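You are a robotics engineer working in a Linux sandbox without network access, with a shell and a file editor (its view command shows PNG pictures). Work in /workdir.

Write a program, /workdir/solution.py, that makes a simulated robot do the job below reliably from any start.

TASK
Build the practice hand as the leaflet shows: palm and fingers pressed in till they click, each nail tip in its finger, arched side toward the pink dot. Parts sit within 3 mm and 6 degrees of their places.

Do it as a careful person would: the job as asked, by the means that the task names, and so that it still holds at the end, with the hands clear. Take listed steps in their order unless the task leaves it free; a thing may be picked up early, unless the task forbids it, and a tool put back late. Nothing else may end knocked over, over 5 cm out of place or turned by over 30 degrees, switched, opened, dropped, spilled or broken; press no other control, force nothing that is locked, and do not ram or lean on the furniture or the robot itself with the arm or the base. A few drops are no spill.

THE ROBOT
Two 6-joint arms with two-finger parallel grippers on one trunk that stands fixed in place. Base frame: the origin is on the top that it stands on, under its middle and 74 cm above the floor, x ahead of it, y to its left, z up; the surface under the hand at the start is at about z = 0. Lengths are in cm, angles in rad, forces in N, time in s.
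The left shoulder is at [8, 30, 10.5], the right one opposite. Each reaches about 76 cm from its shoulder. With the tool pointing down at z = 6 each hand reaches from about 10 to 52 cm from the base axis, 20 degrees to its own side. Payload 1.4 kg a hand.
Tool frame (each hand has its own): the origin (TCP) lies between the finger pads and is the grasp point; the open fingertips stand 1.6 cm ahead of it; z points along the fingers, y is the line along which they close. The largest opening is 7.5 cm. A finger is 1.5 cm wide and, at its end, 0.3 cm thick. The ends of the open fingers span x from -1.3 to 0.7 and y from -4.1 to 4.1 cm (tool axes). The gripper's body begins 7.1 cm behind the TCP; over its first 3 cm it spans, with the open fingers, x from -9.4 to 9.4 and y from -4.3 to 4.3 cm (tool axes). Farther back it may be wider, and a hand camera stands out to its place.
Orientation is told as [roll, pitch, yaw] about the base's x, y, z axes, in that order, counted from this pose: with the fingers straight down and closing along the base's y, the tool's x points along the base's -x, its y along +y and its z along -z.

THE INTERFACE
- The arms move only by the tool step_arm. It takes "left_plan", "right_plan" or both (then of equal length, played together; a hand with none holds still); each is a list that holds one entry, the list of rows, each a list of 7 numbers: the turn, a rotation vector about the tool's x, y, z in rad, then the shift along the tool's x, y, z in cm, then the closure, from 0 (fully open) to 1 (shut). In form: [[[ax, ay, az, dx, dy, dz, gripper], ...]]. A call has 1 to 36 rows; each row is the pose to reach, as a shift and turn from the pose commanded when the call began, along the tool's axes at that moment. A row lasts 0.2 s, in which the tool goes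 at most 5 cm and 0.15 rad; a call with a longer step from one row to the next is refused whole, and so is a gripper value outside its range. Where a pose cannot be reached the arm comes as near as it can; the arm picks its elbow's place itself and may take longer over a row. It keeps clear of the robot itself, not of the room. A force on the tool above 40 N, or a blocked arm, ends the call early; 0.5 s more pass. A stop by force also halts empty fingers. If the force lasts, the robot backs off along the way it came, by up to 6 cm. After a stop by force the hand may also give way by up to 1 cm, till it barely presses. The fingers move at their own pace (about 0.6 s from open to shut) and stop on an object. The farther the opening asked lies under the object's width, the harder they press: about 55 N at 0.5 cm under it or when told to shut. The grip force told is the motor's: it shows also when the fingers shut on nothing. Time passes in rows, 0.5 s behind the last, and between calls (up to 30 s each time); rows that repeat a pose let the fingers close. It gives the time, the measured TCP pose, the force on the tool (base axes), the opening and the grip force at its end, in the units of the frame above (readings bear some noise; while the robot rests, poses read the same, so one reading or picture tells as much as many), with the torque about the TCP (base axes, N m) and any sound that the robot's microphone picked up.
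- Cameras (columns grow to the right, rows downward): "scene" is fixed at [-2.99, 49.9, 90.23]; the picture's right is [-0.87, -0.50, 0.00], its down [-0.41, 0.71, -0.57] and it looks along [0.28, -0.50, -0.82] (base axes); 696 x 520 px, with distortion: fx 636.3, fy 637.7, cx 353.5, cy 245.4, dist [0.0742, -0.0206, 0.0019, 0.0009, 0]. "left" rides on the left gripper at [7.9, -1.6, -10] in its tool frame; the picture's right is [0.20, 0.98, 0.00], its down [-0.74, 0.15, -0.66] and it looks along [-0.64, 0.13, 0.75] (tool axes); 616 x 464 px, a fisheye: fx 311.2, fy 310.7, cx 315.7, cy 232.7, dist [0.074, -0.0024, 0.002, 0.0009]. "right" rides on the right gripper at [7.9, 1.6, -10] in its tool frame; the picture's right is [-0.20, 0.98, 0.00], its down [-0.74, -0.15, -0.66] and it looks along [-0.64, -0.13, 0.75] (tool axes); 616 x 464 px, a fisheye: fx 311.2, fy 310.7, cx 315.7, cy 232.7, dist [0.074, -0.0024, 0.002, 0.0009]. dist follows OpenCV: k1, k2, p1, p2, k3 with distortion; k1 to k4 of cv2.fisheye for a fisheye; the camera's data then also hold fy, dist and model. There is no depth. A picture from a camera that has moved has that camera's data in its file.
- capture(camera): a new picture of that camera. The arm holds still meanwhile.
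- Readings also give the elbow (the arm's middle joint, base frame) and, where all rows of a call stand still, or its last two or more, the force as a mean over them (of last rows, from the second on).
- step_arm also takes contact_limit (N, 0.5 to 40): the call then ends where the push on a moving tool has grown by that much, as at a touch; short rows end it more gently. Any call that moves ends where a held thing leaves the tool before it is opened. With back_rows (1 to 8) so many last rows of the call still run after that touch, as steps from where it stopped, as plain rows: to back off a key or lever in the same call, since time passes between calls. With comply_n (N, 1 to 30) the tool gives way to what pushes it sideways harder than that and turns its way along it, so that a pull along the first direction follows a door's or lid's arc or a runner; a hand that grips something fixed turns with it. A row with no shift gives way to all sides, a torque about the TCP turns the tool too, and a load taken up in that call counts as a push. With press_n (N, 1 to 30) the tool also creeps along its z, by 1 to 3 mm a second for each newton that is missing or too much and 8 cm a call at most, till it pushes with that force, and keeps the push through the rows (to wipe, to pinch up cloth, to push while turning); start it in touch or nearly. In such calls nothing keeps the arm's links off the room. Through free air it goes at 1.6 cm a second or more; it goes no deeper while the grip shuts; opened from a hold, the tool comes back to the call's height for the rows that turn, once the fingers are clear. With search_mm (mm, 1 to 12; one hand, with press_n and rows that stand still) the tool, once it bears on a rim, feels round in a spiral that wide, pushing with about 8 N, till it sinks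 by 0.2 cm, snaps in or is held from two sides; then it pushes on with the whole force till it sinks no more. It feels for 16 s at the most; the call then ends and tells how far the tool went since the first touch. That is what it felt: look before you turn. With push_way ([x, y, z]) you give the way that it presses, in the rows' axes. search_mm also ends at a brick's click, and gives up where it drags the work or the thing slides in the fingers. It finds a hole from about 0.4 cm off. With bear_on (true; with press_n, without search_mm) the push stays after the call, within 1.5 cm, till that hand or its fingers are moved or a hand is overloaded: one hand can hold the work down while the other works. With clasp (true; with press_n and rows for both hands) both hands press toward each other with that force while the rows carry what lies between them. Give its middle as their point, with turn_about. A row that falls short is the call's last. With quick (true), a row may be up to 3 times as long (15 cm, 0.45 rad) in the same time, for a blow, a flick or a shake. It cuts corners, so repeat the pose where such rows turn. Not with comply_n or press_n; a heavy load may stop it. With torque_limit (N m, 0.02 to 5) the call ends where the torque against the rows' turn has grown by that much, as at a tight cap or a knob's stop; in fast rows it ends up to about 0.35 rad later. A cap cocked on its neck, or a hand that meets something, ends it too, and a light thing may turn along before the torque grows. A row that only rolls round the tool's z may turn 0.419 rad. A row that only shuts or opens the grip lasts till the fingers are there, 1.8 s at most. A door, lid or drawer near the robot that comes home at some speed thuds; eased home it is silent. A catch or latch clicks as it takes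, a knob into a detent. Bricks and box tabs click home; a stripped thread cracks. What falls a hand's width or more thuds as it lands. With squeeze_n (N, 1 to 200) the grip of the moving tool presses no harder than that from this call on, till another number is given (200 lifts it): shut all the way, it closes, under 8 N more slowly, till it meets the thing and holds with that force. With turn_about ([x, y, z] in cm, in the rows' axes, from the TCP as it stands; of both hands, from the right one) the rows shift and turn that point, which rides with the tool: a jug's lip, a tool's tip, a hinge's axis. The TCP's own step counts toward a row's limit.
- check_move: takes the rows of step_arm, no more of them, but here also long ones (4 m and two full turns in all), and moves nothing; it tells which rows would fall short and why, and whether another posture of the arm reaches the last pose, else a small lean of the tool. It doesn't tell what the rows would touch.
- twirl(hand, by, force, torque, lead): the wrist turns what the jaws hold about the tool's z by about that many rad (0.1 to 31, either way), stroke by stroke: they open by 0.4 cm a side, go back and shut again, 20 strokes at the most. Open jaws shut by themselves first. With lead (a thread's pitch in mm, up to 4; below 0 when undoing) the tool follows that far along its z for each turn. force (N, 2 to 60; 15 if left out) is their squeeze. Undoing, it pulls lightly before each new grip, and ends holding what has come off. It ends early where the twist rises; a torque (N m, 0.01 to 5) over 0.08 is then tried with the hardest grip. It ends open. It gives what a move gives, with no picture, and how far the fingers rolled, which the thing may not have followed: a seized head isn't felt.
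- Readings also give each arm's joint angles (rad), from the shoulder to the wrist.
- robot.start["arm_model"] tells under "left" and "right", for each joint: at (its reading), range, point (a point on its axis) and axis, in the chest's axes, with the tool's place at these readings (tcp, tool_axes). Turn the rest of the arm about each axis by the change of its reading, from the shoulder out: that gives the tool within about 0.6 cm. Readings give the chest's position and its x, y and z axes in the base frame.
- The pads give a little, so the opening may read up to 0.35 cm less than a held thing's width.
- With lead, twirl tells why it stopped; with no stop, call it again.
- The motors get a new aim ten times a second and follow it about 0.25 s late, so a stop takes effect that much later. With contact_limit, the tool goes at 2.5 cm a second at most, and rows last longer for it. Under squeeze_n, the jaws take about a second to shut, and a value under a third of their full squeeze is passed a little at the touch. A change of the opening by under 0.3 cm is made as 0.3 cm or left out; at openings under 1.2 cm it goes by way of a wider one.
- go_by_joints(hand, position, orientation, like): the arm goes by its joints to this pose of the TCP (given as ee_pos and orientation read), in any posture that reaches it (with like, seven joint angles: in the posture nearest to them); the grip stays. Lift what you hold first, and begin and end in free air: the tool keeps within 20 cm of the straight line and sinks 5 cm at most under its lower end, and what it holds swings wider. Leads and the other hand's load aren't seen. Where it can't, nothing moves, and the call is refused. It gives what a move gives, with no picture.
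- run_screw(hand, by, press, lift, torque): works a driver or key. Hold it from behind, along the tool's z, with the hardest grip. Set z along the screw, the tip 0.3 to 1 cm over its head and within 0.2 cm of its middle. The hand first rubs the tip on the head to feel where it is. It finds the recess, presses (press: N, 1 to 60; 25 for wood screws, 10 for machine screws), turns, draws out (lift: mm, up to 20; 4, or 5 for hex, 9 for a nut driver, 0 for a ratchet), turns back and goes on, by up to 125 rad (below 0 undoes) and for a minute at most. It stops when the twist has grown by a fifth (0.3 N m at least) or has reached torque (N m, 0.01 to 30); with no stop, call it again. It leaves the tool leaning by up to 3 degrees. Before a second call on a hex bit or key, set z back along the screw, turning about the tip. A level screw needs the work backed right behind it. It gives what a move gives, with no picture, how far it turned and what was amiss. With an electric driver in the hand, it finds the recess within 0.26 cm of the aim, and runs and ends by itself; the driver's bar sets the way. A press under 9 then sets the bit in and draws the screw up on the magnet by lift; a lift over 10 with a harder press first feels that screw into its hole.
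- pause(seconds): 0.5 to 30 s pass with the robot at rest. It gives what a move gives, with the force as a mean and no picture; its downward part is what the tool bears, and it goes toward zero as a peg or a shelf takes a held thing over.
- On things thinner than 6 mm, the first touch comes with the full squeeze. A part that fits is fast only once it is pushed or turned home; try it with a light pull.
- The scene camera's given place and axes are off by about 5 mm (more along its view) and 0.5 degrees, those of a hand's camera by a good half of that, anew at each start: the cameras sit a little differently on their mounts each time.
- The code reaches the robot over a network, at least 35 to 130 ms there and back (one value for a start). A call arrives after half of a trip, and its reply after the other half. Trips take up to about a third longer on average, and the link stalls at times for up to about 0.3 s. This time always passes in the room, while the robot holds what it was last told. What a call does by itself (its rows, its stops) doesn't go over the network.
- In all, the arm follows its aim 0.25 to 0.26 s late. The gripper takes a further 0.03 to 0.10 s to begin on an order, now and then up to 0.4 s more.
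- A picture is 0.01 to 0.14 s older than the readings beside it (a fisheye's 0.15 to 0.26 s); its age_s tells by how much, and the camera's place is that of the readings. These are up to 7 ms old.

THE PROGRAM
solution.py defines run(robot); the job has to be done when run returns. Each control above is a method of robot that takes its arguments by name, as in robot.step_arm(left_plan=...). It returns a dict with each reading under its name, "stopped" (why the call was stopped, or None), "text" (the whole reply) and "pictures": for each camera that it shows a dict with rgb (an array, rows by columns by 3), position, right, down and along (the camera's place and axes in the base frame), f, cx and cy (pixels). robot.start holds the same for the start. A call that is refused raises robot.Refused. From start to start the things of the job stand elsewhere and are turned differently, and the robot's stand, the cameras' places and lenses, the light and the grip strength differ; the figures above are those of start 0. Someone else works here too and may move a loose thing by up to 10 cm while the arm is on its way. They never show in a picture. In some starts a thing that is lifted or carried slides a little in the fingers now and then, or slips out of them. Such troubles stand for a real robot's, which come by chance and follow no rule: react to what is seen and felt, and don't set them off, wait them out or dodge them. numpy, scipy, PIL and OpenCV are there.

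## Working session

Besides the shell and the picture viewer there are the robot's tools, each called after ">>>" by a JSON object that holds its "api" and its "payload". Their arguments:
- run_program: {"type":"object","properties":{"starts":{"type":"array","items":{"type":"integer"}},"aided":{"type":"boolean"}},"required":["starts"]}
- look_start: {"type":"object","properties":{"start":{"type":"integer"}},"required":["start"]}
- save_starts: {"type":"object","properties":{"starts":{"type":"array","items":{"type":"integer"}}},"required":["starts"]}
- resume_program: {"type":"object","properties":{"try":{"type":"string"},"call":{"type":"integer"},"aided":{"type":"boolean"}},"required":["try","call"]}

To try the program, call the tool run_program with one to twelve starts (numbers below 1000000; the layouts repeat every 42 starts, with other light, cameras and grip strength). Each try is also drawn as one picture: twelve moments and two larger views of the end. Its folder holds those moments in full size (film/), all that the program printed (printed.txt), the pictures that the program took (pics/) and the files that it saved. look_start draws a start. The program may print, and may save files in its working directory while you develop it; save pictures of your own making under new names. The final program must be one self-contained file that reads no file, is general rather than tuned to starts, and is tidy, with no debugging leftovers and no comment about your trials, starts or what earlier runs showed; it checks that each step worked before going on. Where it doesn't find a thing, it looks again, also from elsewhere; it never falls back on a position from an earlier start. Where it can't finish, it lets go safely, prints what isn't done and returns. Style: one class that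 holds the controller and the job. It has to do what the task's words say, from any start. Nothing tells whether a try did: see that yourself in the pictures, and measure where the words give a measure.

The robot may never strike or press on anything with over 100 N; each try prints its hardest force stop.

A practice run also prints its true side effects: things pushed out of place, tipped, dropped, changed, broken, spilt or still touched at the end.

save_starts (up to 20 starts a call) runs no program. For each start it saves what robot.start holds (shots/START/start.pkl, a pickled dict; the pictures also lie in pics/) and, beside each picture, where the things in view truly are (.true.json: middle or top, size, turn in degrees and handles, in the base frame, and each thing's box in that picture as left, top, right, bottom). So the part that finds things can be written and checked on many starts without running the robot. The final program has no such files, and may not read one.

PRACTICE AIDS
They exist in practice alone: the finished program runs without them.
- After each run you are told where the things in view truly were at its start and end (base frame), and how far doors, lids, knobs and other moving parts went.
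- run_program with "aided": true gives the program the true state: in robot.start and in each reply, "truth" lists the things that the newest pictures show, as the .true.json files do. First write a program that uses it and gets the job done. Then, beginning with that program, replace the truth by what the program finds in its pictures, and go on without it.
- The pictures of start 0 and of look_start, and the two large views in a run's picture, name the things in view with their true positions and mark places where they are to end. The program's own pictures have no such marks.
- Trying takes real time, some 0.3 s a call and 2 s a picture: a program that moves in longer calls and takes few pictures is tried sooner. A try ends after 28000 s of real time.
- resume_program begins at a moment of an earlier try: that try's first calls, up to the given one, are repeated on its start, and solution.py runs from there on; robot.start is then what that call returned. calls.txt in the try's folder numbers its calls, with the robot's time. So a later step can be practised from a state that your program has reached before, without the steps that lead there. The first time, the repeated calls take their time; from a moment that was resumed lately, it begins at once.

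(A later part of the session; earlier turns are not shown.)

```bash
cd /workdir/dev; cat p50_control.py
```

```text
# ---------------------------------------------------------------- the robot and its job

# What an arm's readings leave out, joint by joint: a fixed offset, give under torque, slack and a
# rest that changes with posture; then the shift and turn of its base. Means and deviations.
ARM_ERROR = np.array([[0] * 6, [1, 1, 0.5, 3, 5, 1], [-2.2, 0, 0, -0.2, 0, -1], [0] * 6, [0] * 6]) / 1000
ARM_DOUBT = np.array([[20, 25, 30, 35, 35, 35], [0.5, 0.5, 0.5, 1.5, 2, 1], [0.8] * 6, [1.5, 1.5, 1.5, 3, 3, 3],
                      [800, 800, 800, 15, 15, 15]]) / 1000
FRICTION_LAG = np.array([[5, 5, 5, 7, 7, 10], [0, 1.7, 1.9, 7, 7, 0]]) / 1000  # rad unloaded, and per N m
PICTURE_DOUBT = np.array([0.012] * 3 + [0.002] * 3)
EMPTY = 0.07  # jaws that shut further hold nothing
HANDOVER_COST, TRIES, CLEAR_MARGIN = 2.5, 18, 10
HALF_TURN = pose(rz(np.pi))
GRIP_FORCES, TOP_FORCES, LONGEST_LEAD = (10, 15, 19, 23, 27), (15, 20, 24, 28, 32, 36), 24.0
UNSEATED = np.diag(np.square([0.05, 0.05, 0.2, 0.05, 0.05, 0.05]))
JARRED = np.diag(np.square([0.1, 0.1, 0.35, 0.22, 0.15, 0.1]))
SLIGHT = np.diag(np.square([0.1, 0.1, 0.02, 0.01, 0.01, 0.02]))


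class Trouble(Exception):
    """A step went wrong, and is to be tried again; a grave one counts as several tries."""

    def __init__(self, text, weight=1):
        super().__init__(text)
        self.weight = weight


class HandBuilder:
    """Drives both arms, keeps an estimate of where everything is, and builds the practice hand."""

    def __init__(self, robot):
        self.robot, self.rng = robot, np.random.default_rng(0)
        self.spread = np.zeros((0, 0))  # covariance of all that is estimated
        self.arms, self.things, self.cameras = {}, {}, {}
        for hand in SIDE:
            arm = SimpleNamespace(name=hand, error=ARM_ERROR.copy(), slot=self.new_slot(ARM_DOUBT.ravel()),
                                  q=None, aim=None, closure=0.0, opening=FULL_OPENING, held=None, hold=None,
                                  synced=False, friction=np.outer([-1, 1], np.ones(6)), lead=np.zeros(6))
            self.arms[hand] = arm
            self.cameras[hand] = self.new_body(hand, None, arm, nominal_mount(hand), [0.25] * 3 + [0.004] * 3)
        for name, shape in KINDS.items():
            self.things[name] = self.new_body(name, shape)
        for name, (rack, T) in RACKED.items():
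            self.put(self.things[name], self.things[rack], T, IN_SEAT)
        self.unseen = [LOW_THINGS, LEAFLET_ZONE, *CORNER_WALLS]  # what may stand in the way, for all that is known
        self.shunned = []  # hands and tool poses at which something went wrong
        self.sounds, self.fit = [], None
        self.lenses = robot.start["pictures"]
        self.gains = {name: np.ones(3) for name in self.cameras}
        self.read(robot.start)

    # ------------------------------------------------------------ the estimate

    def new_slot(self, doubt):
        size = len(self.spread)
        self.spread = np.pad(self.spread, (0, len(doubt)))
        self.spread[size:, size:] = np.diag(np.square(doubt))
        return slice(size, size + len(doubt))

    def new_body(self, name, kind, parent=None, T=None, doubt=(0,) * 6):
        """Something with a pose T on its parent (a body, an arm or the table); None while it isn't found."""
        return SimpleNamespace(name=name, kind=kind, parent=parent, T=T, slot=self.new_slot(doubt),
                               last=OPEN_TABLE, merit=0.0, arched=np.inf, sure=False, may_have_rolled=False, fell=False,
                               maybe_seated=False, clicked=False, pushed=0, unseen=0, missed=0, home=False)

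    def put(self, body, parent, T, doubt):
        """Sets a body anew; its doubt is six deviations or a covariance, in its own frame."""
        body.parent, body.T = parent, T
        self.spread[body.slot] = self.spread[:, body.slot] = 0
        self.loosen(body, doubt)

    def loosen(self, body, doubt):
        self.spread[body.slot, body.slot] += doubt if np.ndim(doubt) == 2 else np.diag(np.square(doubt))

    def reframe(self, body, T):
        """Takes a body to lie at T from where it was thought to lie, as surely as before."""
        into = adjoint(inv(T))
        body.T, self.spread = body.T @ T, self.spread.copy()
        self.spread[body.slot] = into @ self.spread[body.slot]
        self.spread[:, body.slot] = self.spread[:, body.slot] @ into.T

    def lay(self, body, T, far, turned, rolled=0.01, tilted=0.004):
        """Sets a body on the table, unsure by `far` along it, `turned` about the upright, `rolled` about its own z."""
        into = np.kron(np.eye(2), T[:3, :3].T)
        doubt = into @ np.diag(np.square([far, far, 4 * tilted, tilted, tilted, turned])) @ into.T
        doubt[5, 5] += rolled ** 2
        self.put(body, None, T, doubt)

    def lose(self, thing):
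        """Gives up a thing's place; one that fell just over its rack may have dropped back into it."""
        thing.last, held = self.where(thing)[:3, 3], self.is_arm(thing.parent)
        thing.parent, thing.T, thing.sure, thing.home, thing.fell = None, None, False, False, True
        for rack in self.racks_near(shift(*thing.last)):
            name, T = RACKED.get(thing.name, (None, np.eye(4)))
            rack.sure = False
            if held and rack.name == name and norm((self.where(rack) @ T)[:3, 3] - thing.last) < 4:
                self.put(thing, rack, T, IN_SEAT)

    def racks_near(self, T):
        return [rack for rack in self.found()
                if self.is_rack(rack) and distance(placed(rack.kind.prisms, self.where(rack))[0], T[:3, 3] * [1, 1, 0]) < 7]

    def is_arm(self, body):
        return any(body is arm for arm in self.arms.values())

    @staticmethod
    def is_rack(body):
        return body is not None and body.name.endswith("rack")

    def other(self, arm):
        return self.arms[OTHER[arm.name]]

    @staticmethod
    def error_terms(arm, q, lag):
        ones = np.ones_like(q)
        return np.stack([ones, weight_torque(arm.name, q) - STIFFNESS * lag, ones * np.tanh(lag / 0.004), ones], -2)

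    def true_joints(self, arm, q, lag=0.0):
        return q + (self.error_terms(arm, q, lag) * arm.error[:4]).sum(-2)

    @staticmethod
    def base_error(arm):
        base = shift(*shoulder(arm.name))
        return base @ nudge(arm.error[4]) @ inv(base)

    def tool_pose(self, arm, q, lag=0.0):
        return self.base_error(arm) @ fk(arm.name, self.true_joints(arm, q, lag))

    def joints_for(self, arm, T, lag=0.0):
        """The joint readings at which the tool truly stands at T."""
        q = ik(arm.name, inv(self.base_error(arm)) @ T)
        return q - (self.error_terms(arm, q - arm.error[0], lag) * arm.error[:4]).sum(-2)

    def where(self, body):
        if body is None:
            return np.eye(4)
        if self.is_arm(body):
            return self.tool_pose(body, body.q, body.aim - body.q)
        return self.where(body.parent) @ body.T

    def sway(self, body):
        """How a body moves in the base frame with each estimated number."""
        if body is None:
            return np.zeros((6, len(self.spread)))
        if self.is_arm(body):
            rates, lag = self.sway(None), body.aim - body.q
            joints = jacobian(body.name, self.true_joints(body, body.q, lag), np.zeros(3))
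            rates[:, body.slot] = np.hstack([joints * term for term in self.error_terms(body, body.q, lag)]
                                            + [adjoint(shift(*shoulder(body.name)))])
            return rates
        rates = self.sway(body.parent)
        rates[:, body.slot] += adjoint(self.where(body))
        return rates

    def relative_sway(self, body, reference):
        return adjoint(inv(self.where(body))) @ (self.sway(body) - self.sway(reference))

    def correct(self, change):
        for arm in self.arms.values():
            arm.error = arm.error + change[arm.slot].reshape(5, 6)
        for body in [*self.cameras.values(), *self.things.values()]:
            if body.T is not None:
                body.T = body.T @ nudge(change[body.slot])

    def memory(self):
        return (self.spread.copy(), [(arm, arm.error) for arm in self.arms.values()],
                [(body, body.T) for body in [*self.cameras.values(), *self.things.values()]])

    def recall(self, memory):
        self.spread = memory[0].copy()
        for arm, error in memory[1]:
            arm.error = error
        for body, T in memory[2]:
            body.T = T

    def found(self):
        return [thing for thing in self.things.values() if self.is_found(thing)]

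    def is_found(self, body):
        return body is None or self.is_arm(body) or (body.T is not None and self.is_found(body.parent))

    # ------------------------------------------------------------ seeing

    def capture(self, name):
        return self.develop(name, self.robot.capture(camera=name)["pictures"][name])

    def develop(self, name, pic):
        soft = cv2.GaussianBlur(pic["rgb"].astype(np.float32), (0, 0), 0.6) * self.gains[name].astype(np.float32)
        return dict(pic, name=name, soft=soft, grain=grain(soft))

    def stage(self, pic):
        """Lists in a picture all that is expected in it, in the camera's frame."""
        into = inv(self.where(self.cameras[pic["name"]]))
        shapes = [(arm, gripper_mesh(arm.opening)) for arm in self.arms.values()]
        shapes += [(thing, thing.kind.mesh) for thing in self.found()]
        pic["items"] = [SimpleNamespace(body=body, mesh=mesh, T=into @ self.where(body), pic=pic)
                        for body, mesh in shapes]
        balls = [self.arm_balls(arm, arm.q)[JAW_BALLS:] for arm in self.arms.values() if arm.name != pic["name"]]
        pic["balls"] = carried(into, np.vstack(balls + [filled(ROBOT_BODY[:2])]))
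        return pic["items"]

    def match(self, pics, bodies, moved_by=None):
        """Fits bodies to pictures that were taken as the robot now stands; the estimate stays as it is."""
        items = [item for pic in pics for item in self.stage(pic) if any(item.body is body for body in bodies)
                 and in_picture(pic, project(pic, app(item.T, item.mesh.corners[::3]))).any()]
        fit = SimpleNamespace(pics=pics, items=items, change=np.zeros(len(self.spread)), gained=0.0, strain=0.0)
        if items:
            A = np.vstack([self.relative_sway(item.body, self.cameras[item.pic["name"]]) for item in items])
            shared = self.spread @ A.T
            spread = A @ shared + np.diag(np.tile(PICTURE_DOUBT ** 2, len(items)))
            expected = np.zeros(len(A)) if moved_by is None else -A @ moved_by
            motions, weight = fit_items(items, expected, spread)
            pull = np.linalg.solve(spread, motions - expected)
            fit.change, fit.strain = shared @ pull - (0 if moved_by is None else moved_by), pull @ (motions - expected)
            fit.gained = shared @ np.linalg.solve(np.eye(len(A)) + weight @ spread, weight) @ shared.T
        return fit

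    def accept(self, fit):
        self.correct(fit.change)
        self.spread = self.spread - fit.gained
        self.spread = (self.spread + self.spread.T) / 2

    # ------------------------------------------------------------ free space

    def arm_balls(self, arm, q, openings=None):
        gripper = gripper_balls(arm.name, *(openings or [arm.opening]))
        q, base = self.true_joints(arm, q), self.base_error(arm)
        links = link_balls(arm.name, q)
        links[..., :3] = links[..., :3] @ base[:3, :3].T + base[:3, 3]
        return np.concatenate([carried(base @ fk(arm.name, q), gripper), links], -2)

    def rides_on(self, body, carrier):
        return body is carrier or (body is not None and not self.is_arm(body) and self.rides_on(body.parent, carrier))

    def obstacles(self, arm, ignore=()):
        things = [t for t in self.found() if not self.rides_on(t, arm) and not any(t is i for i in ignore)]
        return FIXTURES + self.unseen + [s for thing in things for s in placed(thing.kind.prisms, self.where(thing))]

    def room(self, arm, q, ignore=(), openings=None, partner=None):
        """The gap that postures leave to the table, the things and the robot itself, both truly and as it reads."""
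        other = self.other(arm)
        jaws, body, links = np.split(self.arm_balls(arm, q, openings), [-LINK_BALLS - BODY_BALLS, -LINK_BALLS], -2)
        if arm.held is not None and not any(arm.held is i for i in ignore):
            jaws = np.concatenate([carried(self.tool_pose(arm, q) @ arm.held.T, arm.held.kind.balls), jaws], -2)
        balls = np.concatenate([jaws, np.concatenate([body, links[..., 4:, :]], -2) + [0, 0, 0, 0.7]], -2)
        partner = self.arm_balls(other, other.q) if partner is None else partner
        read = carried(fk(arm.name, q), np.vstack([jaw_balls(max(openings or [arm.opening]))[::5], gripper_balls(arm.name)]))
        return np.min([gap_to_table(balls), gap_to_prisms(balls, self.obstacles(arm, ignore), 3.0), gap_to_balls(balls, partner, 3.0),
                       gap_to_own_arm(np.concatenate([jaws[..., ::5, :], body], -2), links),
                       gap_to_own_arm(read, link_balls(arm.name, q)), gap_to_prisms(read, KEEP_OUT, 3.0),
                       gap_to_balls(read, link_balls(other.name, other.q)[:2], 4.8) - 1.8], 0)

    # ------------------------------------------------------------ moving

    def read(self, reply):
        self.reply = reply
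        self.sounds += re.findall("snap|pop|thud", str(reply.get("heard")))
        for hand, arm in self.arms.items():
            R = Rotation.from_euler("xyz", reply[hand + "_orientation"]).as_matrix() @ DOWN
            q, arm.opening = ik(hand, pose(R, reply[hand + "_ee_pos"])), reply[hand + "_grip_width"]
            if arm.q is not None:
                keep, rest = np.exp(-max(norm(q - arm.q) - 0.004, 0) / 0.8), np.arange(18, 24) + arm.slot.start
                arm.error[3] *= keep
                self.spread[rest] *= keep
                self.spread[:, rest] *= keep
                self.spread[rest, rest] += (1 - keep ** 2) * ARM_DOUBT[3] ** 2
            arm.q = q
            if not arm.synced:
                arm.aim, arm.lead = q, np.zeros(6)
        return reply

    def sync(self, arm):
        """Gives the arm its present pose as its aim, so that later rows count from a known pose."""
        T = fk(arm.name, arm.q)
        try:
            reply = self.robot.go_by_joints(hand=arm.name, position=T[:3, 3].tolist(),
                                            orientation=Rotation.from_matrix(T[:3, :3] @ DOWN).as_euler("xyz").tolist())
        except self.robot.Refused:
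            return
        arm.aim, arm.synced = arm.q, not reply["stopped"]
        self.other(arm).synced &= arm.synced
        self.read(reply)

    def play(self, aims, **options):
        """Sends rows of joint aims, by hand; tells whether all of them were played."""
        for hand in aims:
            if not self.arms[hand].synced:
                self.sync(self.arms[hand])
        aims = {hand: self.short_rows(self.arms[hand], rows) for hand, rows in aims.items()}
        count = max(len(rows) for rows in aims.values())
        for first in range(0, count, 36):
            plans = {}
            for hand, rows in aims.items():
                arm = self.arms[hand]
                rows = rows[np.minimum(np.arange(first, min(first + 36, count)), len(rows) - 1)]
                steps = twist(inv(fk(hand, arm.aim)) @ fk(hand, rows))
                plans[hand + "_plan"] = [np.c_[steps[:, 3:], steps[:, :3], np.full(len(rows), arm.closure)].tolist()]
                arm.aim = rows[-1]
            reply = self.robot.step_arm(**plans, **options)
            whole = not reply["stopped"] and not any(re.search("out of reach|leant on", key) and hand in key
                                                     for key in reply for hand in aims)
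            for hand, arm in self.arms.items():  # a stop resets the aims of both hands
                arm.synced &= whole if hand in aims else not reply["stopped"]
            self.read(reply)
            self.check_holds()
            if not whole:
                return False
        return True

    def check_holds(self):
        stopped = str(self.reply["stopped"])
        for arm in self.arms.values():
            part = arm.held
            if part is not None and (arm.opening < EMPTY or ("left the tool" in stopped and f"({arm.name} " in stopped)):
                arm.held = arm.hold = None
                if part.parent is arm:
                    self.lose(part)
                    raise Trouble(f"the {part.name} slipped out of the {arm.name} hand")

    @staticmethod
    def short_rows(arm, rows):
        """Splits the rows that would step too far."""
        rows = np.vstack([arm.aim, rows])
        T = fk(arm.name, rows)
        steps = twist(inv(T[:-1]) @ T[1:])
        sizes = np.maximum(norm(steps[:, :3]) / 4.9, norm(steps[:, 3:]) / 0.147)
        parts = np.where(sizes < 1, 1, np.ceil(1.3 * sizes)).astype(int)
        return np.vstack([np.linspace(a, b, n + 1)[1:] for a, b, n in zip(rows, rows[1:], parts)])

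    @staticmethod
    def paced(arm, way, pace):
        """Rows along a way through joint space, easing in and out; at pace 1 they are nearly the longest allowed."""
        way = np.vstack([way[:1]] + [between(a, b, 0.02) for a, b in zip(way, way[1:])])
        T = fk(arm.name, way)
        steps = twist(inv(T[:-1]) @ T[1:])
        costs = np.max([norm(steps[:, :3]) / 4.2, norm(steps[:, 3:]) / 0.125, abs(np.diff(way, axis=0)).max(1) / 0.16], 0)
        marks = np.r_[0, np.cumsum(costs + 1e-9)]
        count = int(np.ceil(marks[-1] / pace)) + 2
        speeds = np.minimum(np.minimum(np.arange(1, count + 1), np.arange(count, 0, -1)) * 0.5, 1)
        speeds[[0, -1]] = 0.35
        at = np.cumsum(speeds) / speeds.sum() * marks[-1]
        return np.stack([np.interp(at, marks, joint) for joint in way.T], -1)

    @staticmethod
    def lags(arm, q):
        """How far friction holds each joint back on its way down and on its way up."""
        return arm.friction * (FRICTION_LAG[0] + FRICTION_LAG[1] * abs(weight_torque(arm.name, q)))

    def led(self, arm, rows):
        """Aims that run ahead of the wanted joint angles by what friction holds each joint back."""
        aims, last = [], arm.q
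        arm.lead = np.clip(arm.aim - arm.q, *self.lags(arm, arm.q))
        for q in rows:
            arm.lead = np.clip(arm.lead + 6 * (q - last), *self.lags(arm, q))
            aims.append(q + arm.lead)
            last = q
        return aims

    def follow(self, ways, pace=1.0, hold=2, learn=True):
        """Takes arms from where they are along ways through joint space; if hindered, they back off."""
        aims, moving, tracks = {}, {}, {}
        for hand, way in ways.items():
            arm = self.arms[hand]
            if not arm.synced:
                self.sync(arm)
            way = np.vstack([arm.q, way])
            moving[hand], tracks[hand] = way[-1] - way[-2], self.paced(arm, way, pace)
            rows = self.led(arm, tracks[hand])
            aims[hand] = rows + rows[-1:] * hold
        whole = self.play(aims)
        for hand in () if whole else ways:
            reached = norm(tracks[hand] - self.arms[hand].q).argmin()
            self.play({hand: tracks[hand][reached::-1][:int(5 / pace)]})
        for hand in ways if whole and learn else ():
            arm = self.arms[hand]
            seen = np.clip(abs(arm.friction) * (arm.aim - arm.q) / self.lags(arm, arm.q), 0.3, 2)
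            for friction, share, sign in zip(arm.friction, seen, (-1, 1)):
                friction += 0.2 * (sign * share - friction) * (sign * moving[hand] > 0.03)
        return whole

    def rest_postures(self, arm):
        s = SIDE[arm.name]
        return np.array([[yaw * s, q2, q3, q4, 0, 0] for yaw in (0.5, 0, -0.5)
                         for q2, q3, q4 in ((-0.5, 1.6, 1.0), (0.0, 1.1, 1.2))])

    def route(self, arm, goal):
        ends = self.tool_pose(arm, np.array([arm.q, goal]))
        exits = self.joints_for(arm, np.vstack([shift(0, 0, up) @ ends @ shift(0, 0, -back)
                                                for up, back in ((0, 4), (0, 8), (4, 0), (8, 0), (5, 5))]))
        vias = np.vstack([exits[margin(exits) > 0.05], self.rest_postures(arm)])
        return find_route(arm.q, goal, lambda q: self.room(arm, q), vias, self.rng)

    def park(self, arm):
        rest = self.rest_postures(arm)[0]
        if abs(arm.q - rest).max() > 0.05:
            way, other = self.route(arm, rest), self.other(arm)
            if way is None and other.held is None:
                clear = self.route(other, self.rest_postures(other)[0])
                way = clear and self.follow({other.name: clear}) and self.route(arm, rest)
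            if not way or not self.follow({arm.name: way}, hold=0, learn=False):
                raise Trouble(f"the {arm.name} arm can't go to its rest")

    def travel(self, arm, goal, onward=()):
        """Takes an arm to a posture; the other makes way if it stands near that or the onward postures."""
        other = self.other(arm)
        if margin(goal) < -0.01 or self.room(arm, goal, partner=NOBODY) < -0.1:
            raise Trouble(f"no room for the {arm.name} arm")
        balls = self.arm_balls(arm, np.vstack([goal, *onward]))
        if other.held is None and gap_to_balls(balls, self.arm_balls(other, other.q)).min() < 2.5:
            self.park(other)
        way = self.route(arm, goal)
        if way is None and other.held is None:
            self.park(other)
            way = self.route(arm, goal)
        if way is None:
            raise Trouble(f"no free way for the {arm.name} arm")
        if not self.follow({arm.name: way}):
            self.shunned.append((arm, self.tool_pose(arm, goal)))
            raise Trouble(f"the {arm.name} arm was stopped: {self.reply['stopped']}")

    def line(self, arm, *corners):
        """Joint angles that take the tool straight from pose to pose, beginning where it is."""
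        poses = [self.where(arm)]
        for corner in corners:
            start, step = poses[-1], twist(inv(poses[-1]) @ corner)
            count = 1 + int(norm(step[:3]) / 0.5 + norm(step[3:]) / 0.05)
            poses += list(start @ nudge(np.linspace(0, 1, count + 1)[1:, None] * step))
        return np.clip(self.joints_for(arm, np.array(poses[1:])), LOW, HIGH)

    def glide(self, arm, *corners, pace=0.2):
        if not self.follow({arm.name: self.line(arm, *corners)}, pace, learn=False):
            raise Trouble(f"the {arm.name} arm didn't get all the way")

    def ready_jaws(self, arm, opening):
        """Opens or shuts empty jaws where they meet nothing."""
        if abs(opening - arm.opening) > 0.2:
            if self.room(arm, arm.q, openings=list(np.linspace(arm.opening, opening, 4))) < 0.8:
                self.park(arm)
            self.set_jaws(arm, opening)

    def set_jaws(self, arm, opening):
        arm.closure = float(np.clip(1 - opening / FULL_OPENING, 0, 1))
        self.play({arm.name: [arm.aim] * 2})
```

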